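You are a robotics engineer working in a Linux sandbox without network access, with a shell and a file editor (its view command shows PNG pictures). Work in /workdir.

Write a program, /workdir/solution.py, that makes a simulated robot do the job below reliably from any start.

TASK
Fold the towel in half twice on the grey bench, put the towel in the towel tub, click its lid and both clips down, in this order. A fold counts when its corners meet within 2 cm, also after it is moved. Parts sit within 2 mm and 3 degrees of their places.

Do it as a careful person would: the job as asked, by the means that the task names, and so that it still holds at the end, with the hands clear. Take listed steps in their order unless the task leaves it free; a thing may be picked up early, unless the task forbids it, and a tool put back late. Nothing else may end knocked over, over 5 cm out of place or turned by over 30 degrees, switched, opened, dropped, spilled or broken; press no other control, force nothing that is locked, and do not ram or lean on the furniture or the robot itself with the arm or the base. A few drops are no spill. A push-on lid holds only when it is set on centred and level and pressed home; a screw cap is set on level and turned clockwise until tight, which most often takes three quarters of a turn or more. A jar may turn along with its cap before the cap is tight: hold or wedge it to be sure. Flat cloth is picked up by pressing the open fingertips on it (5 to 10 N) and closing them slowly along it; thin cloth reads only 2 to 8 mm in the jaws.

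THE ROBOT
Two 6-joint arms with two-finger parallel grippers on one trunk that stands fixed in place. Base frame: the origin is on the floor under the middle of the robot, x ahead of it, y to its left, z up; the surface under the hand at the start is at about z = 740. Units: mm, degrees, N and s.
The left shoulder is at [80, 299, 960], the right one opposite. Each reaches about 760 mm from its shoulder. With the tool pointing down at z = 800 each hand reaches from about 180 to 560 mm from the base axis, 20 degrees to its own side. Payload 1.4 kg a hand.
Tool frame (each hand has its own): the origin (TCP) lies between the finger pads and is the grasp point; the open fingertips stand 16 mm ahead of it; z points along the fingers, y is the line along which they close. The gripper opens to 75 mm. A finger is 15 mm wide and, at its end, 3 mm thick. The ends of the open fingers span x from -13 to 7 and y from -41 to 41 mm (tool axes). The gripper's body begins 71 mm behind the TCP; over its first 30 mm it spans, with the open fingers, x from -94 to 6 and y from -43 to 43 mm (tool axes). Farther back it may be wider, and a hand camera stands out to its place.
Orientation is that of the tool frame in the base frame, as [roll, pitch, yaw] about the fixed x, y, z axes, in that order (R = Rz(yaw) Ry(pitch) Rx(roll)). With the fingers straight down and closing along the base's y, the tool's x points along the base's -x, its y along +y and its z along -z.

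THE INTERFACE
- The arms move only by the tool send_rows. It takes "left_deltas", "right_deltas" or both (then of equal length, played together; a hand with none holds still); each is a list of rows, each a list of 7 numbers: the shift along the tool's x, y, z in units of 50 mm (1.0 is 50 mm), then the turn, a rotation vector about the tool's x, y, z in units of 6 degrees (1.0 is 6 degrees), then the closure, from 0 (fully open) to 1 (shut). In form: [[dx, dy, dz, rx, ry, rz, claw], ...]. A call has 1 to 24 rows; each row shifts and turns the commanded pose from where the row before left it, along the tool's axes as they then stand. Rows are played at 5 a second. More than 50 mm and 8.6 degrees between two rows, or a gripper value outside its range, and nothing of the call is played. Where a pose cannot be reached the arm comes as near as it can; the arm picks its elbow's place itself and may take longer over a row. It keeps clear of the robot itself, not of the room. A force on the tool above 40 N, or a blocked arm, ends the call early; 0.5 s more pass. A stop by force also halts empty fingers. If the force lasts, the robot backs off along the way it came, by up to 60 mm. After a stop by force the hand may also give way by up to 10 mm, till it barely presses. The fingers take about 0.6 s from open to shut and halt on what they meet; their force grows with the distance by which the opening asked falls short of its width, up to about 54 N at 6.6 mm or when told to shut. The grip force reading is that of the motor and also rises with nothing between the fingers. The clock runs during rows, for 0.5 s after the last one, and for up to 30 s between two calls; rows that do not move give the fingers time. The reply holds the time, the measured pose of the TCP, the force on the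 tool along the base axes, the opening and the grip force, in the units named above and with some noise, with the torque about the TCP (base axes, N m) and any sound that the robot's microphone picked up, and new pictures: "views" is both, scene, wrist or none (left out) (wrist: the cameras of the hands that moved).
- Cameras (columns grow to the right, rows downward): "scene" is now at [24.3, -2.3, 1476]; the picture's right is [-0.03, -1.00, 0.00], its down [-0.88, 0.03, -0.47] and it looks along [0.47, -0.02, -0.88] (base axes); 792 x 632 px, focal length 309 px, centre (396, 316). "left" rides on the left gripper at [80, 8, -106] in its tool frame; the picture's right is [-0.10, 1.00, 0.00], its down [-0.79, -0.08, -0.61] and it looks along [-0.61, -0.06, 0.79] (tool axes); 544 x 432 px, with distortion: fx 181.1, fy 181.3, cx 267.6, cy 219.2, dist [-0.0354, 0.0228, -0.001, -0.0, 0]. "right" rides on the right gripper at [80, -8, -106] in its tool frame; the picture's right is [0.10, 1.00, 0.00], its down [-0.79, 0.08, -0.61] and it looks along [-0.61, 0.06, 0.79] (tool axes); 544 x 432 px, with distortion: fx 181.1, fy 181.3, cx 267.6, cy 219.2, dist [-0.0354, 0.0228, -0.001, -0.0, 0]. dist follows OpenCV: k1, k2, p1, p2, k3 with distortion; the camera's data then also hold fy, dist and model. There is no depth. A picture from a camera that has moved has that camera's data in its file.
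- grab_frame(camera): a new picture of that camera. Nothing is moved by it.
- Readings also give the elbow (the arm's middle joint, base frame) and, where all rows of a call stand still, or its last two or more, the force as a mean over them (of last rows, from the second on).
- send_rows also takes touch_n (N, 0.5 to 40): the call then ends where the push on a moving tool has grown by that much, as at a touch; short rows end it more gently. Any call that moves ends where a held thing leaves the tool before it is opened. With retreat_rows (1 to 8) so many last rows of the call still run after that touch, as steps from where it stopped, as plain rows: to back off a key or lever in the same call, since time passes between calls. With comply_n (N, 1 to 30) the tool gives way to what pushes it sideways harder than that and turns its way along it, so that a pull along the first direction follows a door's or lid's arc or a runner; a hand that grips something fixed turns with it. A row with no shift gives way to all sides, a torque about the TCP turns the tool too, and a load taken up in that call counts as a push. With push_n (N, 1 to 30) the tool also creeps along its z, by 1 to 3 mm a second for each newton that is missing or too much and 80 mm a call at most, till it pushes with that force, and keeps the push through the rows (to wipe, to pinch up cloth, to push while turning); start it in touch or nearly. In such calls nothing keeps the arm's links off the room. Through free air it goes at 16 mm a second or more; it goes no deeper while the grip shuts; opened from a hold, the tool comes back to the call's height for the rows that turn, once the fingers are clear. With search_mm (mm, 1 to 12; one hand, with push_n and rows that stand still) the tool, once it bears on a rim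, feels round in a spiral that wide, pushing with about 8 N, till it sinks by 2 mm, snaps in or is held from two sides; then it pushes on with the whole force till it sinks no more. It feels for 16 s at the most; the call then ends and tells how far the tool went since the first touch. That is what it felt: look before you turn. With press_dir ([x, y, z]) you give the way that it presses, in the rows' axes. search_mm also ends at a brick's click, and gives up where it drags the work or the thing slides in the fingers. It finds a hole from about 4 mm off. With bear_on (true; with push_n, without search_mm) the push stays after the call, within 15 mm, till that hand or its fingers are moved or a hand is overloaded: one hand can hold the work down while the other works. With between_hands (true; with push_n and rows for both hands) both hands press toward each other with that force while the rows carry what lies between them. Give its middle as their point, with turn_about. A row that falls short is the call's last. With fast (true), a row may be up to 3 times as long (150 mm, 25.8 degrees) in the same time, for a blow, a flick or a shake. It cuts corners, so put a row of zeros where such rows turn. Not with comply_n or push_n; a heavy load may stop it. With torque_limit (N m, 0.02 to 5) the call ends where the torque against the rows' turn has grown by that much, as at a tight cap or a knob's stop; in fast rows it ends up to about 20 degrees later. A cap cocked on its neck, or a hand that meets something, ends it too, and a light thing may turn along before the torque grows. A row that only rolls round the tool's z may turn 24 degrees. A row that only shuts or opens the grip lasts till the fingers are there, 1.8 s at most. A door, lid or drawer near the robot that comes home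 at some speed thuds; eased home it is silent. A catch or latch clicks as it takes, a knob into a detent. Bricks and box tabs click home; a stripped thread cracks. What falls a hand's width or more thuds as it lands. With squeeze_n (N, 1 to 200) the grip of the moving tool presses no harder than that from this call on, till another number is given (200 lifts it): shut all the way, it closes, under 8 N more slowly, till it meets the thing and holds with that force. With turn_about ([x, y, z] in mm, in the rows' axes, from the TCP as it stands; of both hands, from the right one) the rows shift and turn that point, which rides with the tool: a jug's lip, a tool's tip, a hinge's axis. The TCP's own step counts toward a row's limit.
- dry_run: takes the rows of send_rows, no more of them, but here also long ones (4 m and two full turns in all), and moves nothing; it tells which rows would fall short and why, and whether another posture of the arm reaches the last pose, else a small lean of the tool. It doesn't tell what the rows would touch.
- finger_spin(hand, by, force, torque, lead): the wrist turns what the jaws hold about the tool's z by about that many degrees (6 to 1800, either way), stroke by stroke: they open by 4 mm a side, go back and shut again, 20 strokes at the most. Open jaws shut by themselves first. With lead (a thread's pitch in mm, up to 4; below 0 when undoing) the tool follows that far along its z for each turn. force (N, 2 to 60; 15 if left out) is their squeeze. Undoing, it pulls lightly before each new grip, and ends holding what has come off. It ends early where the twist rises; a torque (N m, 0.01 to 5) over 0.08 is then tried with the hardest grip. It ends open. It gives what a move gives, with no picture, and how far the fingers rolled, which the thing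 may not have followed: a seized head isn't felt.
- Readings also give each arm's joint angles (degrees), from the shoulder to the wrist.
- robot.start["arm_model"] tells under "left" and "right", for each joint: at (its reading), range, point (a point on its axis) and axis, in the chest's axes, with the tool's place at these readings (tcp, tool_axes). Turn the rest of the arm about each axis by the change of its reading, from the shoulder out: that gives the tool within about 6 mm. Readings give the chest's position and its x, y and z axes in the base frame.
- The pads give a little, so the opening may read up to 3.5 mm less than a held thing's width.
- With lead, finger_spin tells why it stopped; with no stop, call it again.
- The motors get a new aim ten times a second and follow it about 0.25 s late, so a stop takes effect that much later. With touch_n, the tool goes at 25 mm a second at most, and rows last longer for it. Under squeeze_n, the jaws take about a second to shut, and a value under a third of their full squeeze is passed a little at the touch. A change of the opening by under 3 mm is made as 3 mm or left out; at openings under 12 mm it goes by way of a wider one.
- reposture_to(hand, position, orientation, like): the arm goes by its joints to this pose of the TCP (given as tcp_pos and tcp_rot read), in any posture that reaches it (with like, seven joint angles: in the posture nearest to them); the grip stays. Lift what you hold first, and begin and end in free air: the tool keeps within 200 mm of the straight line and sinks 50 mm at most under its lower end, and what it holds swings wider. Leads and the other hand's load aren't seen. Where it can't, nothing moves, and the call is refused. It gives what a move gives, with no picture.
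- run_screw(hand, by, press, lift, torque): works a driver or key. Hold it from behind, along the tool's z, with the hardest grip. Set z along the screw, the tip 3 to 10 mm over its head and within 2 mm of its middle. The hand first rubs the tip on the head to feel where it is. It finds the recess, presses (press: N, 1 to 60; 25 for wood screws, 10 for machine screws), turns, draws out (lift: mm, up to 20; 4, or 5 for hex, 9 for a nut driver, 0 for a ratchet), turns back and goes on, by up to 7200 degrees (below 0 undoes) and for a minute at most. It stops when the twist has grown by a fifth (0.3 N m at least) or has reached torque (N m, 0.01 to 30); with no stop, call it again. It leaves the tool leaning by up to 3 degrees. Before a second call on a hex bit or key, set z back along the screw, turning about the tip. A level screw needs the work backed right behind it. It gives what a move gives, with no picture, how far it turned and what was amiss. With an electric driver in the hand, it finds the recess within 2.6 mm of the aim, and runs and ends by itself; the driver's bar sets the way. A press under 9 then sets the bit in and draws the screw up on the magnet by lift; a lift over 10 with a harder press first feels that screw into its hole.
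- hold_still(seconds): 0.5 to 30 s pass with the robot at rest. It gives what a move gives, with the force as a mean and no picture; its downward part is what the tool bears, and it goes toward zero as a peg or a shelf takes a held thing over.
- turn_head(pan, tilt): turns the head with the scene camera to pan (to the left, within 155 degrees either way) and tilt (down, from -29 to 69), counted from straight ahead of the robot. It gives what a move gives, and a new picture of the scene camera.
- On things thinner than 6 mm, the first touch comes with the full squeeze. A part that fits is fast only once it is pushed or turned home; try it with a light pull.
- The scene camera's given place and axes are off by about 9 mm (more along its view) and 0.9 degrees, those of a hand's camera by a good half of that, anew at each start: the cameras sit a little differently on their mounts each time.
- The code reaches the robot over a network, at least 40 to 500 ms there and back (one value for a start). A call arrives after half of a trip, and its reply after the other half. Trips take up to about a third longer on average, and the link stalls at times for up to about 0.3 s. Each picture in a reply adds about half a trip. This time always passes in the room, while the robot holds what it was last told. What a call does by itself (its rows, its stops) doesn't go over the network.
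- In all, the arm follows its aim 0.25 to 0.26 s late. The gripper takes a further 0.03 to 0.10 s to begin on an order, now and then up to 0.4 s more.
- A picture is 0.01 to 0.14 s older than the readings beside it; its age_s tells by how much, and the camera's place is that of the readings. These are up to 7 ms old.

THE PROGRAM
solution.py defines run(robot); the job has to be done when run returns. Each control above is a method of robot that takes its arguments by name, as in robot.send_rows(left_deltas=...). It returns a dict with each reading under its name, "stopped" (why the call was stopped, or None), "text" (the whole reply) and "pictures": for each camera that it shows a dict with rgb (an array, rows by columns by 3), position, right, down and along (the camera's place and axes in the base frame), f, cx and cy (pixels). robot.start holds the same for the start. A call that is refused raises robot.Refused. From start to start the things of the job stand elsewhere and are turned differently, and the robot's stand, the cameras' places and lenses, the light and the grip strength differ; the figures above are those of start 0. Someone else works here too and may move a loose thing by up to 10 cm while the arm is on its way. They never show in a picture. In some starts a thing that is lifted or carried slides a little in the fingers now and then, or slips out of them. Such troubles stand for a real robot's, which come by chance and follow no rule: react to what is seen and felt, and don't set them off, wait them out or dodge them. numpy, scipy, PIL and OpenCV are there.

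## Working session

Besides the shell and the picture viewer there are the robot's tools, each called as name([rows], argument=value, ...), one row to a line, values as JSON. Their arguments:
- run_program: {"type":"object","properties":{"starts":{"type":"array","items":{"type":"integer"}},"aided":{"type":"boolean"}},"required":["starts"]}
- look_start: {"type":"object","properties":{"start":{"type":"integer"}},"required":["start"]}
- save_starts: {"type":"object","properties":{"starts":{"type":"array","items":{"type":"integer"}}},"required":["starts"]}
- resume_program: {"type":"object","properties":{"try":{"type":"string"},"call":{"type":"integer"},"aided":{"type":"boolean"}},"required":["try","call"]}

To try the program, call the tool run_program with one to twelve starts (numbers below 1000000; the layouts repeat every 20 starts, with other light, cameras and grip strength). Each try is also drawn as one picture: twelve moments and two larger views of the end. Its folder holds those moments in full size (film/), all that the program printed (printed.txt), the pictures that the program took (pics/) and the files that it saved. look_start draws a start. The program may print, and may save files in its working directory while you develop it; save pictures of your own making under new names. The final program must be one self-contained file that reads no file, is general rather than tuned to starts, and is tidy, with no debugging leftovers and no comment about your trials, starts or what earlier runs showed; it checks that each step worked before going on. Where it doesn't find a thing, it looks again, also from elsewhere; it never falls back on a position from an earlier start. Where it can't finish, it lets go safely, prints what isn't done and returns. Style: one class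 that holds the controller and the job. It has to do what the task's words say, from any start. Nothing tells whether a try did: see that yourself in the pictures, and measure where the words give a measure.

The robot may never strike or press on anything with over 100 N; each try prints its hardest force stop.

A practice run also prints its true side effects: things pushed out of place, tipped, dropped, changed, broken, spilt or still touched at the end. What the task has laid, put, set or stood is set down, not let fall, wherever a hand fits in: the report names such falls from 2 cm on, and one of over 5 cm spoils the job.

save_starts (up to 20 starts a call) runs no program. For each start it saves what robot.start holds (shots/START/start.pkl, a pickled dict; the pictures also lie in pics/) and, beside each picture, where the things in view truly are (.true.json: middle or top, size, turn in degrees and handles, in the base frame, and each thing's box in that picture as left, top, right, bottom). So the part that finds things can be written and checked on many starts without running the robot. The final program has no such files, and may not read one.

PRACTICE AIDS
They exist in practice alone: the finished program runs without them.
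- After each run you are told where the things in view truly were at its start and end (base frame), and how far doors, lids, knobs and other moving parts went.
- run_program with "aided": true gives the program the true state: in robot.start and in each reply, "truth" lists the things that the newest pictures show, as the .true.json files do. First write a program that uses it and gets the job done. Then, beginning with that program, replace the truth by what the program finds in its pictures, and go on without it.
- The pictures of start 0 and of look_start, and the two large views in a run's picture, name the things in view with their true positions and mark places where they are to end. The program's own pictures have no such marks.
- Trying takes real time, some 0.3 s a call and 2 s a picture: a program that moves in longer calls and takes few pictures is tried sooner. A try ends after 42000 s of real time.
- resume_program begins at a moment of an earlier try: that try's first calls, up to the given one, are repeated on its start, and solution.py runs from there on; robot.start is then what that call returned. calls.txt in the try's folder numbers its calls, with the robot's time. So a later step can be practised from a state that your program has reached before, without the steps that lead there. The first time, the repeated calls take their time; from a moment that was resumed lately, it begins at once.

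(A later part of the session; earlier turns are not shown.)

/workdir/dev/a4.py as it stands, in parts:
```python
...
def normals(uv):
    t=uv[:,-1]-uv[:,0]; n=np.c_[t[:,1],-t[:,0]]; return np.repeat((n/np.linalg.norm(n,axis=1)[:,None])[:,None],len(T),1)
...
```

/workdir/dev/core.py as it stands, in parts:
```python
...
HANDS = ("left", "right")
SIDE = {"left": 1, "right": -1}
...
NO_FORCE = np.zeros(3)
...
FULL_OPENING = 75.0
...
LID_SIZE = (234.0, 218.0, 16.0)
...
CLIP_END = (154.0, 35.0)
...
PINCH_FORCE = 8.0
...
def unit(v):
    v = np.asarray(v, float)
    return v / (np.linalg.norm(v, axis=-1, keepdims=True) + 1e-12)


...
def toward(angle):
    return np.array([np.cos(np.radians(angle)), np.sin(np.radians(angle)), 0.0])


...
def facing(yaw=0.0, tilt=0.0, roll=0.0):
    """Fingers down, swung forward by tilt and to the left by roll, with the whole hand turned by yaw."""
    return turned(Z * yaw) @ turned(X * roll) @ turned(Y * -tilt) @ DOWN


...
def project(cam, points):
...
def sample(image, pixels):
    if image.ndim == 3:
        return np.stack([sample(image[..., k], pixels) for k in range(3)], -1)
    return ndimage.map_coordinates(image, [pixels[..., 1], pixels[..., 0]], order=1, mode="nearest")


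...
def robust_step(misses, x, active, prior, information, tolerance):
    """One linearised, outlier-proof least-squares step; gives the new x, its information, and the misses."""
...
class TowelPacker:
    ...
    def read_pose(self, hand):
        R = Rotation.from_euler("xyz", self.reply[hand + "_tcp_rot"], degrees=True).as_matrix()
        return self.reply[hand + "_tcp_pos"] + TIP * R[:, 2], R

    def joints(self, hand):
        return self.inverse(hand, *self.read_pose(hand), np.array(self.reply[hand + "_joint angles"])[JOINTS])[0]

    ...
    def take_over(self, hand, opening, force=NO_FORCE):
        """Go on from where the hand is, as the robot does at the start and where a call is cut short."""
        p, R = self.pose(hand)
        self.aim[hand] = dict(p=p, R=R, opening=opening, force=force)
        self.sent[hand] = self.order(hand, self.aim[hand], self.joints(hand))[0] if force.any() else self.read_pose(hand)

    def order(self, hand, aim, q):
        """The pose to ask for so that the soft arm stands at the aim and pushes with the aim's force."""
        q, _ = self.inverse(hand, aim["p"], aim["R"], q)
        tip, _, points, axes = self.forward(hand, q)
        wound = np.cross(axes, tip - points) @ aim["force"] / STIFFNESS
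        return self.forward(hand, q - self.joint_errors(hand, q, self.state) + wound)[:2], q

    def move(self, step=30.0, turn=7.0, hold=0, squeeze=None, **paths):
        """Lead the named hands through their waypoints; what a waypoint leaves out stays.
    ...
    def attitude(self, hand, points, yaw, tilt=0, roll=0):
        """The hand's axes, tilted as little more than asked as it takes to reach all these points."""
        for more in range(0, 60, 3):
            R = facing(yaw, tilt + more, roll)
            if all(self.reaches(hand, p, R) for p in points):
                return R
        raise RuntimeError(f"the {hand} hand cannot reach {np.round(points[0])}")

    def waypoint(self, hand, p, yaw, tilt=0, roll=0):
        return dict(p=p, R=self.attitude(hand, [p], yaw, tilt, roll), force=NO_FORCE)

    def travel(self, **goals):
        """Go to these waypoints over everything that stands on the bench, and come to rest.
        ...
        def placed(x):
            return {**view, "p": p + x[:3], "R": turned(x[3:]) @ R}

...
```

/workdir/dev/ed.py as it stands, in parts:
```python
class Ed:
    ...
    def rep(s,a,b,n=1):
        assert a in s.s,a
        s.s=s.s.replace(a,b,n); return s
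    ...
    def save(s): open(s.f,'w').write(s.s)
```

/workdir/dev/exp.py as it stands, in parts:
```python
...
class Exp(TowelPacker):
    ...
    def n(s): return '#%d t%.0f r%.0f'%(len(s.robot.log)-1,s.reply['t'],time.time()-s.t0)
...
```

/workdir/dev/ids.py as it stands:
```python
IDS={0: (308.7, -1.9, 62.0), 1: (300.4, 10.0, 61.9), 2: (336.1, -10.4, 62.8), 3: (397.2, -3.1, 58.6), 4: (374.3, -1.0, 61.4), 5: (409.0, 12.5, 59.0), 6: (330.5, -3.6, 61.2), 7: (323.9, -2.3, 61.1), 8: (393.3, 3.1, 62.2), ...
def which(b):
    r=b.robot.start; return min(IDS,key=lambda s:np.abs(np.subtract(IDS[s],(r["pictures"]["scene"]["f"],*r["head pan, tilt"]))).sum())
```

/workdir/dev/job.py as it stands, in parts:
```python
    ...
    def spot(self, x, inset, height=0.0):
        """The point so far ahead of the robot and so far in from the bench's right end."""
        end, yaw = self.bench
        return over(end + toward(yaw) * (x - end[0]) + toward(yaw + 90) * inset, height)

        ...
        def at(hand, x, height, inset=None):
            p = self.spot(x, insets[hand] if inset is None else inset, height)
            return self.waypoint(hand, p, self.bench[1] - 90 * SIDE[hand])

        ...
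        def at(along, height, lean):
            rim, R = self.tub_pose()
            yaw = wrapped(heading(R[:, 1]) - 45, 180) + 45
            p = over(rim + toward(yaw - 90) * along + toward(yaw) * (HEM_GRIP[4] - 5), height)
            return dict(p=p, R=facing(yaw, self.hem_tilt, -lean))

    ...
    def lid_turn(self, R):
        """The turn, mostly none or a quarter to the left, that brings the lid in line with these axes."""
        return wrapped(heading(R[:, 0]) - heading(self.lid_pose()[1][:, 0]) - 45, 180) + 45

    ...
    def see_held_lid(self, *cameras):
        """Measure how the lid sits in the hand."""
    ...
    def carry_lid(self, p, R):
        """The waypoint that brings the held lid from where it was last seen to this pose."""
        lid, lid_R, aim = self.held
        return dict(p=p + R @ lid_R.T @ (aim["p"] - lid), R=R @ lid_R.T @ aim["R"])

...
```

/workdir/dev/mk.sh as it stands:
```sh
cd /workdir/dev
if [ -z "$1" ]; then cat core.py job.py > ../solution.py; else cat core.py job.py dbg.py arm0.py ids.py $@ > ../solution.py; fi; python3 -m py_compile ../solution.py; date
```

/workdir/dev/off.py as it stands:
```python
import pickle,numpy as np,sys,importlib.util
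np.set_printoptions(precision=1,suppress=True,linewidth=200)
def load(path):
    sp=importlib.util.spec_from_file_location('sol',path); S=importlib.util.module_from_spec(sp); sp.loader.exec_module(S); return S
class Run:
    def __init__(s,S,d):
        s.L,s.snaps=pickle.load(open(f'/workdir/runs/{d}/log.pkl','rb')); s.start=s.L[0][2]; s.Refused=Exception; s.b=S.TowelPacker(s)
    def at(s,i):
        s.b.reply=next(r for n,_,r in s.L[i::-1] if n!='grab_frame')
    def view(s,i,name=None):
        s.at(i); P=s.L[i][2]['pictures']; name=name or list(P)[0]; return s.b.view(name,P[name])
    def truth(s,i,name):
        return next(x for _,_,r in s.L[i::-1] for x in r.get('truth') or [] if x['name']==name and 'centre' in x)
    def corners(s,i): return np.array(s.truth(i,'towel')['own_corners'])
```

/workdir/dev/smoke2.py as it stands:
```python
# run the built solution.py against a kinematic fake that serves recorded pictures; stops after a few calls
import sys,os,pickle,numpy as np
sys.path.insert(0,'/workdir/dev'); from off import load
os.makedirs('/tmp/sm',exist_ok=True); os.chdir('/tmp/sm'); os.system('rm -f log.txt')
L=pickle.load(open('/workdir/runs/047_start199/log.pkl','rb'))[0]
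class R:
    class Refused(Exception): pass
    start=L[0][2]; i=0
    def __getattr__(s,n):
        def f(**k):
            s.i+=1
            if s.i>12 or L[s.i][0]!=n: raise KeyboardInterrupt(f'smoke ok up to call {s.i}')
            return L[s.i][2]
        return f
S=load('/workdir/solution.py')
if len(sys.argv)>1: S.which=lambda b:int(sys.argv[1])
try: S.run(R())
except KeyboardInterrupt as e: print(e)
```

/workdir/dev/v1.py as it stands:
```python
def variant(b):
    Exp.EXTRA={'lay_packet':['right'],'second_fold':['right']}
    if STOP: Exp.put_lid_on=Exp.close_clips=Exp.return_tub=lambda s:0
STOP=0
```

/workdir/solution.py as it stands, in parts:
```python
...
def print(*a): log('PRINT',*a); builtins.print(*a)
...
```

```bash
cd /workdir/dev; python3 n2.py 078; python3 g1.py 078 | cut -c1-140
```

```text
start lie | F1 | folded spread (side out) | turned | in tub | end | grips z/opening | slides
 308 a |  5  7 | 10 ( -1  -6) | 14 ( -0  -5) | 10 ( -4   5) | 10 top 19 | 2/2.9 8/4.9 | 0 1 pinches 1
 312 x |  5  5 | 10 ( -6  -3) | 15 ( -6  -2) |  8 ( -4   4) |  8 top 19 | 2/3.0 4/4.8 | 0 2 pinches 1
 323 x |  8  7 |  9 ( -0  -4) | 12 ( -2  -2) |  8 (  1   4) |  9 top 21 | 2/2.8 9/4.8 | 0 1 pinches 1
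 324 x |  6  7 |  9 ( -2  -0) | 10 ( -3   0) |  9 ( -2   6) |  9 top 22 | 6/2.9 8/4.9 | 0 1 pinches 1
 330 x |  9  7 | 12 (  2 -10) | 15 (  2  -8) |  7 (  2   2) |  7 top 19 | 4/2.7 5/4.8 | 0 1 pinches 1
 332 x |  7  4 | 10 ( -2  -6) | 15 ( -2  -6) |  9 ( -3   0) |  8 top 19 | 3/2.9 6/4.9 | 0 3 pinches 1
 333 a |  6  5 | 10 (  0  -8) | 13 (  0  -7) | 12 ( -6   6) | 11 top 19 | -1/2.9 6/4.9 | 0 1 pinches 1
 334 a |  5  4 |  7 ( -4   0) | 10 ( -4   2) | 17 ( -4  11) | 14 top 27 | 6/3.1 8/4.9 | 1 2 pinches 2
 335 a |  6  6 | 14 ( -4  -6) | 18 ( -4  -5) |  9 ( -4   4) |  8 top 23 | 6/2.6 7/4.8 | 0 2 pinches 1
 337 x | 10  5 | 12 ( -4  -4) | 13 ( -5  -2) | 13 ( -4   6) | 11 top 19 | 1/2.9 5/4.9 | 0 1 pinches 2
 338 x |  8  7 | 15 ( -3 -10) | 17 ( -4  -9) | 12 ( -4   0) | 11 top 19 | 1/2.9 5/4.7 | 0 1 pinches 1
 339 x |  7 11 | 10 ( -0  -4) | 13 ( -1  -4) | 10 (  1   4) | 10 top 22 | 4/2.7 4/5.1 | 0 1 pinches 2
308 27 L 2 est 16 true [  20   19 -336 -338] benchdy -6.9 yaw 0.0 tip [-2.3 -0.7] [-3.1  2.4] read 2.9 
308 56 L 4 est 20 true [20 20 15 15] benchdy -5.1 yaw 0.0 tip [-4.6  0.4] [-0.5  7.6] read 4.9 
312 28 L 2 est 16 true [  16   15 -341 -343] benchdy -16.5 yaw -1.5 tip [-3.5 -1.2] [-3.1  2.1] read 3.0 
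312 61 L 4 est 20 true [20 19 19 15] benchdy -15.9 yaw -1.5 tip [-3.  -1.5] [-1.3  3.7] read 4.8 
323 28 L 2 est 20 true [  19   16 -338 -338] benchdy -0.2 yaw 1.0 tip [-2.9 -1. ] [-3.5  2.2] read 2.8 
324 25 L 2 est 15 true [  16   14 -341 -342] benchdy -7.4 yaw -0.8 tip [-2.7 -0.7] [-0.8  6.4] read 2.9 
324 54 L 4 est 18 true [19 18 18 18] benchdy -5.7 yaw -0.8 tip [-4.4  0.4] [-1.8  7.5] read 4.9 
330 29 L 2 est 16 true [  18   16 -339 -340] benchdy -9.0 yaw -0.8 tip [-4.5  0.5] [-4.4  4.5] read 2.7 
330 58 L 4 est 20 true [20 20 13 12] benchdy -7.3 yaw -0.8 tip [-2.8  0.2] [-2.8  5.2] read 4.8 
332 25 L 2 est 17 true [  19   18 -338 -340] benchdy -16.3 yaw -1.5 tip [-5.2 -0.4] [-4.4  3.2] read 2.9 
332 62 L 4 est 19 true [20 19 14 13] benchdy -16.1 yaw -1.5 tip [-5.2  0.1] [-3.7  5.6] read 4.9 
333 25 L 2 est 18 true [  21   20 -337 -337] benchdy -9.3 yaw -0.8 tip [-4.9 -1.4] [-4.9 -0.5] read 2.9 
333 61 L 4 est 21 true [21 20 14 13] benchdy -7.8 yaw -0.8 tip [-6.4  1.7] [-2.4  5.8] read 4.9 
334 38 L 2 est 16 true [  16   14 -341 -344] benchdy -4.9 yaw -0.2 tip [-2.5 -1.5] [-0.8  6.2] read 3.1 
334 77 L 4 est 19 true [22 20 20 19] benchdy -4.6 yaw -0.2 tip [-2.3  0.8] [0.6 8.3] read 4.9 
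335 27 L 2 est 17 true [  18   14 -340 -341] benchdy -12.9 yaw -1.5 tip [-5.8 -1.9] [-4.   6.1] read 2.6 
335 60 L 4 est 17 true [20 19 19 10] benchdy -12.8 yaw -1.5 tip [-6.1  1. ] [-4.7  7.3] read 4.8 
337 32 L 2 est 20 true [  24   22 -333 -334] benchdy -10.1 yaw -0.8 tip [-3.6 -0.4] [-4.1  0.6] read 2.9 
337 61 L 4 est 17 true [14 14 12 11] benchdy -8.7 yaw -0.8 tip [-3.2 -1.8] [-2.7  4.6] read 4.9 
338 30 L 2 est 19 true [  20   18 -337 -338] benchdy -7.8 yaw 0.5 tip [-3.8  0.3] [-3.9  0.6] read 2.9 
338 59 L 4 est 21 true [21 20 12 11] benchdy -6.2 yaw 0.5 tip [-4.1  0.2] [-2.   5.3] read 4.7 
339 36 L 2 est 15 true [  17   16 -341 -341] benchdy -9.6 yaw -0.2 tip [-4.1 -1.1] [-3.8  4.3] read 2.7 
339 65 L 4 est 18 true [17 17 14 11] benchdy -7.7 yaw -0.2 tip [-3.9  0.8] [-3.   4.4] read 5.1 
```

```bash
cd /workdir/dev; sh mk.sh; cd ..; python3 -m pyflakes solution.py 2>&1 | head; awk 'length>120{print NR": "length}' solution.py | tr '\n' ' '; echo; python3 - <<'E'
import re,ast
s=open('/workdir/solution.py').read(); t=ast.parse(s)
names=[n.name for n in ast.walk(t) if isinstance(n,ast.FunctionDef)]+[x.id for n in t.body if isinstance(n,ast.Assign) for a in n.targets for x in ast.walk(a) if isinstance(x,ast.Name)]
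print([n for n in names if len(re.findall(r'\b'+n+r'\b',s))<2])
print({a for a in re.findall(r'self\.(\w+)',s) if len(re.findall(r'self\.'+a+r'\b',s))<2 and 'def '+a not in s})
E
grep -n "#" solution.py | cut -c1-150; sed -n 335,341p solution.py
```

```text
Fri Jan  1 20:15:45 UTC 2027
python3.13: No module named pyflakes
244: 121 252: 127 311: 121 349: 121 451: 124 455: 128 509: 124 571: 121 618: 124 632: 127 668: 124 703: 122 728: 123 789: 121 893: 121 905: 123 921: 139 928: 121 959: 138 1018: 130 1043: 135 1055: 121 1157: 124 1216: 129 1220: 122 1242: 126 
['__init__', 'lid_edges', 'tub_edges', 'towel_edges', 'find_closed_lid', 'find_tub', 'find_towel']
set()
16:# The robot. Lengths are in mm, angles in degrees, forces in N.
26:# Edges of the left gripper that its camera sees: the jaw they ride on, and their ends (tool frame, open).
35:# The things of the job.
49:# How the towel is handled.
53:PINCH_SKEW = 10.0  # makes up for the way the towel's halves shear apart as they hang
59:RAISED_CORNER = 6.0  # the held half's corner stands up, and so seems this much farther from the camera
60:LAYER_CREEP = 6.0  # the upper half is laid so much short, as it creeps out when the towel is laid in the tub
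61:# By the number of layers: how far the hems overhang the bench, how far ahead of their middle they are gripped,
62:# and what the jaws may then read.
67:# What is estimated from the pictures, with how far each figure may be off before any is seen.
297:    # ---- Kinematics ----
343:    # ---- Motion ----
458:    # ---- Cameras ----
517:    # ---- The estimate of cameras, arms and things ----
600:    # ---- Finding things ----
723:    # ---- The towel ----
1045:    # ---- The tub ----
1106:    # ---- The lid ----
1249:    # ---- The job ----
        levers = -np.cross(axes, tip - R @ [40, 0, 120] - points)[1:5, 2] / [300, 300, 100, 100]
        figures = state[self.slots[hand]]
        return figures[:6] + np.r_[0, figures[6:] * levers, 0]

    def pose(self, hand):
        q = self.joints(hand)
        return self.forward(hand, q + self.joint_errors(hand, q, self.state))[:2]
```

```bash
cd /workdir; awk 'length>120{print NR": "$0}' solution.py
```

```text
244:         return [sample(grey, pixels[:, None] + normals[:, None] * (offsets + k * (widths[:, None] / 2 + 1.5))[..., None])
252:     found = pixels + normals * np.where(strength > 4, line, edge + np.sign(after - before)[:, 0] * (widths / 2 + 0.2))[:, None]
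311:         """The joint angles near q that give this pose, and by how much they miss it; the hand's lean gives way first."""
349:         self.sent[hand] = self.order(hand, self.aim[hand], self.joints(hand))[0] if force.any() else self.read_pose(hand)
451:         self.travel(**{hand: dict(p=np.array([260, 560 * SIDE[hand], 980.0]), R=facing(50 * SIDE[hand])) for hand in hands})
455:         self.move(25, hold=1, **{hand: [dict(force=NO_FORCE), dict(opening=opening), {}, dict(p=self.aim[hand]["p"] + Z * lift)]
509:             x = robust_step(lambda x: (((project(placed(x), points) - pixels) * normals).sum(1) - offset)[strength > 3] * 2,
571:         """Fit the things' outlines to a picture. Where enough of one fits, learn from it and give that share, else 0."""
618:         """Find the white tub by its thin pale rim, with a darker wall below it; the edges of lid and towel do not count."""
632:             shape = cv2.polylines(np.zeros((2 * half + 1,) * 2, np.uint8), [np.int32(ring * 16)], True, 255, 1, cv2.LINE_AA, 4)
668:         """Find the bench's right end, within reach of a point on its top, as the longest line where the picture darkens."""
703:         corners = [(a * x, b * y, 0) for a in (-1, 1) for b in (-1, 1) for x, y in (CLIP_END, np.array(LID_SIZE[:2]) / 2)]
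728:                                 dict(p=p + Z * 5), dict(p=p), dict(force=-Z * PINCH_FORCE)] for hand, p in points.items()})
789:         self.move(12, **{hand: [dict(p=p + Z * 10), dict(p=p), dict(force=-Z * 3), dict(force=unit(shift) * 2.5 - Z * 3),
893:         self.move(14, **{hand: [at(hand, start + x, height) for x, height in ((15, 133), (65, 108), (163, 10), (173, 8))]
905:         self.travel(right=dict(self.waypoint("right", self.spot(x + 25, inset, 110), self.bench[1]), opening=FULL_OPENING))
921:         way = [dict(p=p, R=facing(self.bench[1] + yaw)) for p, yaw in zip(np.linspace(start, end, 3), np.linspace(first_yaw, last_yaw, 3))]
928:         """Slide the folded towel until its hems, on average, stand out so far over the bench's end, and square to it."""
959:             self.move(10, right=[dict(p=p - Z * 2), {}] + [dict(p=p - Z * opening / 30, opening=opening) for opening in (60, 48, 36, 24)])
1018:         self.carry_hems(self.hem_way((x, 22, 80, 25), (x, 90, 155, 0), (x, 120, self.drape + 30, 0), (x, 90, self.drape + 85, 0)))
1043:         self.move(12, right=[dict(opening=16), dict(opening=30), {}, at(end - 8, 30, 20), at(end - 14, 60, 20), at(end - 14, 100, 20)])
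1055:             return dict(p=p + Z * height - toward(yaw + 90) * inward, R=self.attitude("left", [p, p + Z * 100], yaw, 15))
1157:             if not (self.see_held_lid("left", "scene") and self.move(8, hold=1, left=self.carry_lid(seat + Z * height, R))):
1216:         self.move(30, 8, **{hand: [dict(p=points[0] + Z * 20, R=self.attitude(hand, points, yaw, 10, roll)), dict(p=points[0])]})
1220:                 self.move(**{hand: [dict(opening=opening - squeeze, p=points[-1] + Z * 0.5 * (k % 2)) for k in range(3)]})
1242:                 self.slide_tub(heading(lid_R[:, 0]) + self.lid_turn(R), (home[0] - 70, lid[1]), (home[0] - 20, home[1]), home)
```

```bash
cd /workdir/runs; ls -d 0[3-7]*_start* | wc -l; grep -l "left the tool" 0*_start*/log.txt | tr '\n' ' '; echo; grep -h -A1 "left the tool" 0[3-7]*_start*/log.txt | cut -c1-260 | head -40
```

```text
186
008_start1/log.txt 008_start4/log.txt 008_start6/log.txt 010_start0/log.txt 010_start10/log.txt 010_start17/log.txt 010_start19/log.txt 010_start2/log.txt 010_start6/log.txt 010_start7/log.txt 011_start12/log.txt 011_start15/log.txt 011_start7/log.txt 012_start1/log.txt 012_start12/log.txt 012_start21/log.txt 012_start24/log.txt 013_start0/log.txt 013_start1/log.txt 015_start1/log.txt 015_start10/log.txt 017_start16/log.txt 017_start9/log.txt 018_start22/log.txt 018_start25/log.txt 018_start39/log.txt 019_start20/log.txt 019_start21/log.txt 019_start30/log.txt 019_start32/log.txt 019_start35/log.txt 019_start39/log.txt 020_start42/log.txt 020_start49/log.txt 020_start50/log.txt 020_start57/log.txt 020_start58/log.txt 025_start67/log.txt 025_start69/log.txt 025_start72/log.txt 026_start61/log.txt 026_start70/log.txt 026_start73/log.txt 026_start76/log.txt 027_start16/log.txt 027_start2/log.txt 027_start4/log.txt 028_start78/log.txt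 028_start79/log.txt 028_start80/log.txt 028_start82/log.txt 028_start83/log.txt 028_start87/log.txt 028_start96/log.txt 028_start97/log.txt 029_start81/log.txt 029_start95/log.txt 032_start107/log.txt 032_start112/log.txt 032_start117/log.txt 034_start120/log.txt 034_start132/log.txt 035_start123/log.txt 035_start141/log.txt 035_start142/log.txt 035_start144/log.txt 035_start145/log.txt 035_start151/log.txt 042_start166/log.txt 042_start168/log.txt 042_start177/log.txt 045_start177/log.txt 047_start197/log.txt 048_start209/log.txt 052_start222/log.txt 053_start250/log.txt 053_start253/log.txt 054_start260/log.txt 054_start262/log.txt 054_start263/log.txt 054_start264/log.txt 054_start270/log.txt 054_start273/log.txt 065_start250/log.txt 069_start202/log.txt 074_start284/log.txt 076_start253/log.txt 077_start309/log.txt 077_start312/log.txt 077_start313/log.txt 078_start330/log.txt 
   >> 32 ['stopped in row 16 (right hand): the held thing left the tool']
#33 t102 r649 pinch  r(402 -8.5 5.2) e8 o2.6 | d 18 43 356 344 x362 c0(327 -351 745) c3(328 5.0 747) top 759
--
   >> 30 ['stopped in row 13 (right hand): the held thing left the tool']
#31 t70 r428 pinch  r(406 25.3 -0.15) e7 o4.4 | d 7 8 354 355 x357 c0(347 -297 746) c3(342 57 742) top 764
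--
   >> 17 ['stopped in row 12 (right hand): the held thing left the tool']
#18 t42 r229 pinch  l(447 -46 -0.09) e3 o1.8 r(432 -316 1.4) e2 o2.0 | d 267 258 357 359 x444 c0(309 -343 743) c3(324 14.0 741) top 770
--
   >> 37 ['stopped in row 10 (left hand): the held thing left the tool']
#38 t85 r499 pinch  l(402 -33 0.19) e3 o2.0 r(418 -313 1.4) e1 o2.0 | d 261 264 357 358 x444 c0(303 -358 744) c3(270 -2.0 741) top 756
--
   >> 15 ['stopped in row 10 (right hand): the held thing left the tool']
#16 t36 r319 pinch  l(406 26.4 0.19) e2 o2.0 r(420 -247 3.5) e3 o2.0 | d 261 263 356 358 x443 c0(288 -294 744) c3(271 62 741) top 764
--
   >> 15 ['stopped in row 13 (left hand): the held thing left the tool']
#16 t39 r314 pinch  l(383 17.6 0.82) e4 o1.8 r(373 -258 1.4) e4 o2.0 | d 246 265 358 358 x445 c0(254 -294 744) c3(247 64 741) top 760
--
   >> 34 ['stopped in row 13 (right hand): the held thing left the tool']
#35 t73 r570 pinch  l(381 15.0 1.1) e4 o2.2 r(401 -261 0.71) e4 o2.0 | d 236 267 356 357 x443 c0(292 -314 744) c3(239 39 741) top 757
--
   >> 15 ['stopped in row 7 (right hand): the held thing left the tool']
   >> 16 ['stopped in row 4 (right hand): the held thing left the tool']
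#16 t35 r336 pinch LOST l(416 -78 5.1) e0 o2.9 r(413 -347 2.3) e0 o0.0 | d 295 260 358 357 x456 c0(269 -388 744) c3(292 -30 741) top 764
--
   >> 15 ['stopped in row 10 (left hand): the held thing left the tool']
#16 t38 r328 pinch  l(403 28.6 0.34) e3 o2.1 r(420 -243 2.6) e3 o2.1 | d 261 237 355 358 x440 c0(291 -288 744) c3(292 67 741) top 769
--
   >> 100 ['stopped in row 8 (left hand): the held thing left the tool']
#100 t239 r2123 set_lid LOST l(340 211 102) e0 o0.0 | lid(338 245 750 -91 0) clips 98 98
--
   >> 88 ['stopped in row 12 (right hand): the held thing left the tool']
#89 t171 r1672 pinch  l(454 -14.9 -1.7) e20 o0.0 r(405 -245 3.3) e4 o1.9 | d 255 261 295 356 x427 c0(266 -224 742) c3(424 26.0 741) top 772
--
   >> 15 ['stopped in row 11 (left hand): the held thing left the tool']
#16 t42 r370 pinch  l(408 -30.0 1.8) e4 o1.7 r(428 -304 1.2) e2 o2.1 | d 264 244 357 359 x444 c0(292 -347 744) c3(280 10.0 741) top 761
--
   >> 34 ['stopped in row 10 (left hand): the held thing left the tool']
#35 t85 r917 pinch  l(456 -20.5 1.5) e2 o1.9 r(451 -292 1.5) e1 o2.1 | d 262 236 355 358 x441 c0(313 -324 744) c3(336 31 741) top 764
--
```

```bash
cd /workdir/runs; for f in $(grep -l " LOST " 0[2-7]*_start*/log.txt); do grep -H " LOST " $f | grep -v " pinch LOST" | cut -c1-200; done; ls -d 0[2-7]*_start* | while read d; do grep -l "set_lid" $d/log.txt 2>/dev/null; done | wc -l; grep -B3 -A12 "set_lid LOST" 078_start330/log.txt | cut -c1-200
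```

```text
020_start57/log.txt:#59 t142 r1122 lay_packet LOST r(381 -87 248) e0 o0.7 | d 21 4 19 11 x21 c0(297 -80 766) c3(313 -69 767) top 823
029_start81/log.txt:#64 t144 r2103 set_lid LOST l(332 258 102) e0 o0.0 | lid(334 254 750 -92 0) clips 99 99
035_start141/log.txt:#100 t239 r2123 set_lid LOST l(340 211 102) e0 o0.0 | lid(338 245 750 -91 0) clips 98 98
052_start222/log.txt:#145 t358 r901 set_lid LOST l(262 76 103) e0 o0.0 | lid(259 116 750 -89 0) clips 98 98
053_start250/log.txt:#205 t535 r1494 slide_folded LOST r(596 -318 47) e0 o74.9 | d 53 5 51 99 x101 c0(524 -287 750) c3(526 -236 742) top 773
078_start330/log.txt:#82 t201 r406 set_lid LOST l(345 161 92) e0 o0.0 | lid(335 163 750 -87 0) clips 98 99
142
#80 t199 r403 take_handle  l(345 161 23.7) e3 o15.5 | 
    refine (left (lid) 0.52)(345 159 -0.11 0.20 -0.10 93)
   >> 82 ['stopped in row 5 (left hand): the held thing left the tool']
#82 t201 r406 set_lid LOST l(345 161 92) e0 o0.0 | lid(335 163 750 -87 0) clips 98 99
#83 t204 r408 release  l(344 163 169) e4 o74.8 | 
#84 t209 r410 park  l(260 559 241) e2 o74.8 | 
    refine (scene (lid) 0.83)(340 162 -0.01 -0.00 0.01 93)
    refine (scene (tub) 0.93)(387 -129 90)
#86 t216 r415 take_handle  l(341 162 132) e2 o44.9 | 
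    refine (left (lid) 0.56)(340 162 -0.01 0.00 0.01 93)
#88 t219 r418 take_handle  l(340 162 20.9) e0 o15.5 | lid(334 163 750 -86 0) clips 98 99
    refine (left (lid) 0.52)(340 161 -0.22 0.18 -0.12 94)
#90 t225 r425 set_lid  l(387 -125 92) e4 o15.5 | lid-tub(-1.0 4.0 19.5 0.00 1) clips 98 99
    refine (left (lid) 0.47)(386 -127 71 0.28 0.67 90)
    refine (scene (lid) 0.55)(386 -125 69 0.62 1.1 90)
#93 t228 r429 set_lid  l(386 -127 82) e11 o15.5 | lid-tub(-1.0 2.0 10.0 0.00 0) clips 98 99
```

```bash
cd /workdir/dev; cat > e81.py <<'E'
from ed import Ed
e=Ed('core.py')
e.rep('''        return [sample(grey, pixels[:, None] + normals[:, None] * (offsets + k * (widths[:, None] / 2 + 1.5))[..., None])
                for k in (-1, 0, 1)]
''','''        flank = widths[:, None] / 2 + 1.5
        return [sample(grey, pixels[:, None] + normals[:, None] * (offsets + k * flank)[..., None]) for k in (-1, 0, 1)]
''')
e.rep('''    found = pixels + normals * np.where(strength > 4, line, edge + np.sign(after - before)[:, 0] * (widths / 2 + 0.2))[:, None]
''','''    beside_edge = edge + np.sign(after - before)[:, 0] * (widths / 2 + 0.2)
    found = pixels + normals * np.where(strength > 4, line, beside_edge)[:, None]
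''')
e.rep('"""The joint angles near q that give this pose, and by how much they miss it; the hand\'s lean gives way first."""','"""The joint angles near q that give this pose, and by how much they miss it; the lean gives way first."""')
e.rep('''        self.aim[hand] = dict(p=p, R=R, opening=opening, force=force)
        self.sent[hand] = self.order(hand, self.aim[hand], self.joints(hand))[0] if force.any() else self.read_pose(hand)
''','''        aim = self.aim[hand] = dict(p=p, R=R, opening=opening, force=force)
        self.sent[hand] = self.order(hand, aim, self.joints(hand))[0] if force.any() else self.read_pose(hand)
''')
e.rep('''R=facing(50 * SIDE[hand])) for hand in hands})''','''R=facing(50 * SIDE[hand]))
                       for hand in hands})''')
e.rep('''[dict(force=NO_FORCE), dict(opening=opening), {}, dict(p=self.aim[hand]["p"] + Z * lift)]
                                 for hand in hands})''','''[dict(force=NO_FORCE), dict(opening=opening), {},
                                        dict(p=self.aim[hand]["p"] + Z * lift)] for hand in hands})''')
e.rep('''            x = robust_step(lambda x: (((project(placed(x), points) - pixels) * normals).sum(1) - offset)[strength > 3] * 2,
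''','''            plain = strength > 3
            x = robust_step(lambda x: (((project(placed(x), points) - pixels) * normals).sum(1) - offset)[plain] * 2,
''')
e.rep('"""Fit the things\' outlines to a picture. Where enough of one fits, learn from it and give that share, else 0."""','"""Fit the things\' outlines to a picture. Where enough of one fits, learn from it; gives that share, or 0."""')
e.save()
e=Ed('job.py')
e.rep('"""Find the white tub by its thin pale rim, with a darker wall below it; the edges of lid and towel do not count."""','"""Find the white tub by its thin pale rim, with a darker wall below it, away from the lid and the towel."""')
e.rep('''            shape = cv2.polylines(np.zeros((2 * half + 1,) * 2, np.uint8), [np.int32(ring * 16)], True, 255, 1, cv2.LINE_AA, 4)
''','''            blank = np.zeros((2 * half + 1,) * 2, np.uint8)
            shape = cv2.polylines(blank, [np.int32(ring * 16)], True, 255, 1, cv2.LINE_AA, 4)
''')
e.rep('"""Find the bench\'s right end, within reach of a point on its top, as the longest line where the picture darkens."""','"""Find the bench\'s right end, within reach of a point on its top, as a long line where the picture darkens."""')
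e.rep('''for b in (-1, 1) for x, y in (CLIP_END, np.array(LID_SIZE[:2]) / 2)]''','''for b in (-1, 1)
                   for x, y in (CLIP_END, np.array(LID_SIZE[:2]) / 2)]''')
e.rep('''dict(force=-Z * PINCH_FORCE)] for hand, p in points.items()})''','''dict(force=-Z * PINCH_FORCE)]
                         for hand, p in points.items()})''')
e.rep('''dict(force=-Z * 3), dict(force=unit(shift) * 2.5 - Z * 3),
                                dict(p=p + shift), dict(force=NO_FORCE), dict(p=p + shift + Z * 30)]})''','''dict(force=-Z * 3),
                                dict(force=unit(shift) * 2.5 - Z * 3), dict(p=p + shift),
                                dict(force=NO_FORCE), dict(p=p + shift + Z * 30)]})''')
e.rep('''        self.move(14, **{hand: [at(hand, start + x, height) for x, height in ((15, 133), (65, 108), (163, 10), (173, 8))]
                         for hand in HANDS})
''','''        descent = (15, 133), (65, 108), (163, 10), (173, 8)
        self.move(14, **{hand: [at(hand, start + x, height) for x, height in descent] for hand in HANDS})
''')
e.rep('''        self.travel(right=dict(self.waypoint("right", self.spot(x + 25, inset, 110), self.bench[1]), opening=FULL_OPENING))
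''','''        lookout = self.waypoint("right", self.spot(x + 25, inset, 110), self.bench[1])
        self.travel(right=dict(lookout, opening=FULL_OPENING))
''')
e.rep('''        way = [dict(p=p, R=facing(self.bench[1] + yaw)) for p, yaw in zip(np.linspace(start, end, 3), np.linspace(first_yaw, last_yaw, 3))]
''','''        way = [dict(p=p, R=facing(self.bench[1] + yaw))
               for p, yaw in zip(np.linspace(start, end, 3), np.linspace(first_yaw, last_yaw, 3))]
''')
e.rep('"""Slide the folded towel until its hems, on average, stand out so far over the bench\'s end, and square to it."""','"""Slide the folded towel until its hems, on average, overhang the bench\'s end so far, and square to it."""')
e.rep('''            self.move(10, right=[dict(p=p - Z * 2), {}] + [dict(p=p - Z * opening / 30, opening=opening) for opening in (60, 48, 36, 24)])
''','''            closing = [dict(p=p - Z * opening / 30, opening=opening) for opening in (60, 48, 36, 24)]
            self.move(10, right=[dict(p=p - Z * 2), {}, *closing])
''')
e.rep('''(x, 90, 155, 0), (x, 120, self.drape + 30, 0), (x, 90, self.drape + 85, 0)))''','''(x, 90, 155, 0),
                                     (x, 120, self.drape + 30, 0), (x, 90, self.drape + 85, 0)))''')
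e.rep('''dict(opening=30), {}, at(end - 8, 30, 20), at(end - 14, 60, 20), at(end - 14, 100, 20)])''','''dict(opening=30), {},
                             at(end - 8, 30, 20), at(end - 14, 60, 20), at(end - 14, 100, 20)])''')
e.rep('''            return dict(p=p + Z * height - toward(yaw + 90) * inward, R=self.attitude("left", [p, p + Z * 100], yaw, 15))
''','''            return dict(p=p + Z * height - toward(yaw + 90) * inward,
                        R=self.attitude("left", [p, p + Z * 100], yaw, 15))
''')
e.rep('''            if not (self.see_held_lid("left", "scene") and self.move(8, hold=1, left=self.carry_lid(seat + Z * height, R))):
''','''            if not (self.see_held_lid("left", "scene")
                    and self.move(8, hold=1, left=self.carry_lid(seat + Z * height, R))):
''')
e.rep('''R=self.attitude(hand, points, yaw, 10, roll)), dict(p=points[0])]})''','''R=self.attitude(hand, points, yaw, 10, roll)),
                                   dict(p=points[0])]})''')
e.rep('''p=points[-1] + Z * 0.5 * (k % 2)) for k in range(3)]})''','''p=points[-1] + Z * 0.5 * (k % 2))
                                    for k in range(3)]})''')
e.rep('''self.lid_turn(R), (home[0] - 70, lid[1]), (home[0] - 20, home[1]), home)''','''self.lid_turn(R),
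                               (home[0] - 70, lid[1]), (home[0] - 20, home[1]), home)''')
e.save()
E
python3 e81.py; sh mk.sh v1.py; python3 smoke2.py | tail -2; python3 mock.py 2>&1 | tail -5 | cut -c1-200; sh mk.sh; awk 'length>120{print NR": "length}' ../solution.py; md5sum ../solution.py; cp ../solution.py clean_079.py
```

```text
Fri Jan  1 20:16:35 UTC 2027
smoke ok up to call 13
  File "/tmp/m.py", line 781, in <genexpr>
    if any(self.find_bench_end(view, near, 180, yaws) for view in (views["right"], self.tracing[0])):
           ~~~~~~~~~~~~~~~~~~~^^^^^^^^^^^^^^^^^^^^^^^
TypeError: M.find_bench_end() takes 3 positional arguments but 5 were given

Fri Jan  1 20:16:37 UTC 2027
d04e583ffde1fc5a12b85af7abcb4591  ../solution.py
```

```bash
cd /workdir/dev; grep -n "find_bench_end" -A3 mock*.py | head -12; sed -i 's/def find_bench_end(\(\w*\),\(\w*\),\(\w*\))/def find_bench_end(\1,\2,\3,*a)/' mock*.py; python3 mock.py 2>&1 | tail -22 | cut -c1-200; md5sum ../solution.py
```

```text
47:    def find_bench_end(s,v,near): s.bench=np.array([400,s.ye,740.]),0.; return True
48-    def see_towel(s,v,height=2): return poly(s.c)
49-    def smooth(s,h):
50-        a=s.sides[h].copy(); r=super().smooth(h); s.c[1]=s.c[0]+s.c[2]-s.c[3]; s.c=s.c+(s.sides[h]-a)[0]; return r
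0 t239 home [-12.   0.] 0 ['lay_packet: T*[380. -65.] tilt 15/14', 'set_lid: lid [  0.  -0. -51.] 0']
1 t238 home [-11.   0.] -0 ['lay_packet: T*[380. -60.] tilt 15/14', 'set_lid: lid [  0.  -0. -51.] 0']
2 t236 home [-11.   0.] -0 ['lay_packet: T*[ 380. -114.] tilt 15/14', 'set_lid: lid [ -0.   0. -51.] 0']
3 t255 home [-10.   0.] 0 ['lay_packet: T*[ 399. -138.] tilt 15/14', 'set_lid: lid [ -0.   0. -51.] 0']
4 t237 home [-12.   0.] -0 ['lay_packet: T*[ 380. -125.] tilt 15/14', 'set_lid: lid [ -0.   0. -51.] 0']
5 t251 home [-12.  -0.] 0 ['park: stand left [341.1  86.1 894.8]', 'lay_packet: T*[390. -60.] tilt 15/14', 'set_lid: lid [ -0.   0. -51.] -0']
6 t244 home [-11.   0.] -0 ['lay_packet: T*[ 380. -108.] tilt 15/14', 'set_lid: lid [ -0.   0. -51.] -0']
7 t244 home [-12.   0.] -0 ['lay_packet: T*[ 380. -126.] tilt 15/14', 'set_lid: lid [ -0.   0. -51.] -0']
8 t247 home [-11.   0.] -0 ['lay_packet: T*[380. -73.] tilt 15/14', 'set_lid: lid [ -0.   0. -51.] -0']
9 t259 home [-11.  -0.] 0 ['lay_packet: T*[394. -60.] tilt 15/14', 'set_lid: lid [ -0.   0. -51.] 0']
10 t238 home [-10.  -0.] -0 ['lay_packet: T*[ 380. -133.] tilt 15/14', 'set_lid: lid [ -0.   0. -51.] 0']
11 t261 home [-11.   0.] -0 ['lay_packet: T*[ 397. -102.] tilt 15/14', 'set_lid: lid [ -0.   0. -51.] -0']
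12 t239 home [-11.   0.] -0 ['lay_packet: T*[380. -65.] tilt 15/14', 'set_lid: lid [  0.  -0. -51.] 0']
13 t249 home [-11.  -0.] 0 ['lay_packet: T*[397. -60.] tilt 15/14', 'set_lid: lid [ -0.   0. -51.] -0']
14 t246 home [-12.   0.] -0 ['lay_packet: T*[390. -71.] tilt 15/14', 'set_lid: lid [ -0.   0. -51.] -0']
15 t263 home [-10.   0.] -0 ['lay_packet: T*[439. -97.] tilt 15/14', 'set_lid: lid [ -0.   0. -51.] -0']
16 t239 home [-11.   0.] -0 ['lay_packet: T*[380. -65.] tilt 15/14', 'set_lid: lid [  0.  -0. -51.] 0']
17 t239 home [-12.   0.] -0 ['lay_packet: T*[ 380. -138.] tilt 15/14', 'set_lid: lid [ -0.   0. -51.] 0']
18 t260 home [-11.  -0.] 0 ['lay_packet: T*[400. -60.] tilt 15/14', 'set_lid: lid [ -0.   0. -51.] 0']
19 t238 home [-10.   0.] -0 ['lay_packet: T*[ 380. -145.] tilt 15/14', 'set_lid: lid [ -0.   0. -51.] 0']
d04e583ffde1fc5a12b85af7abcb4591  ../solution.py
```

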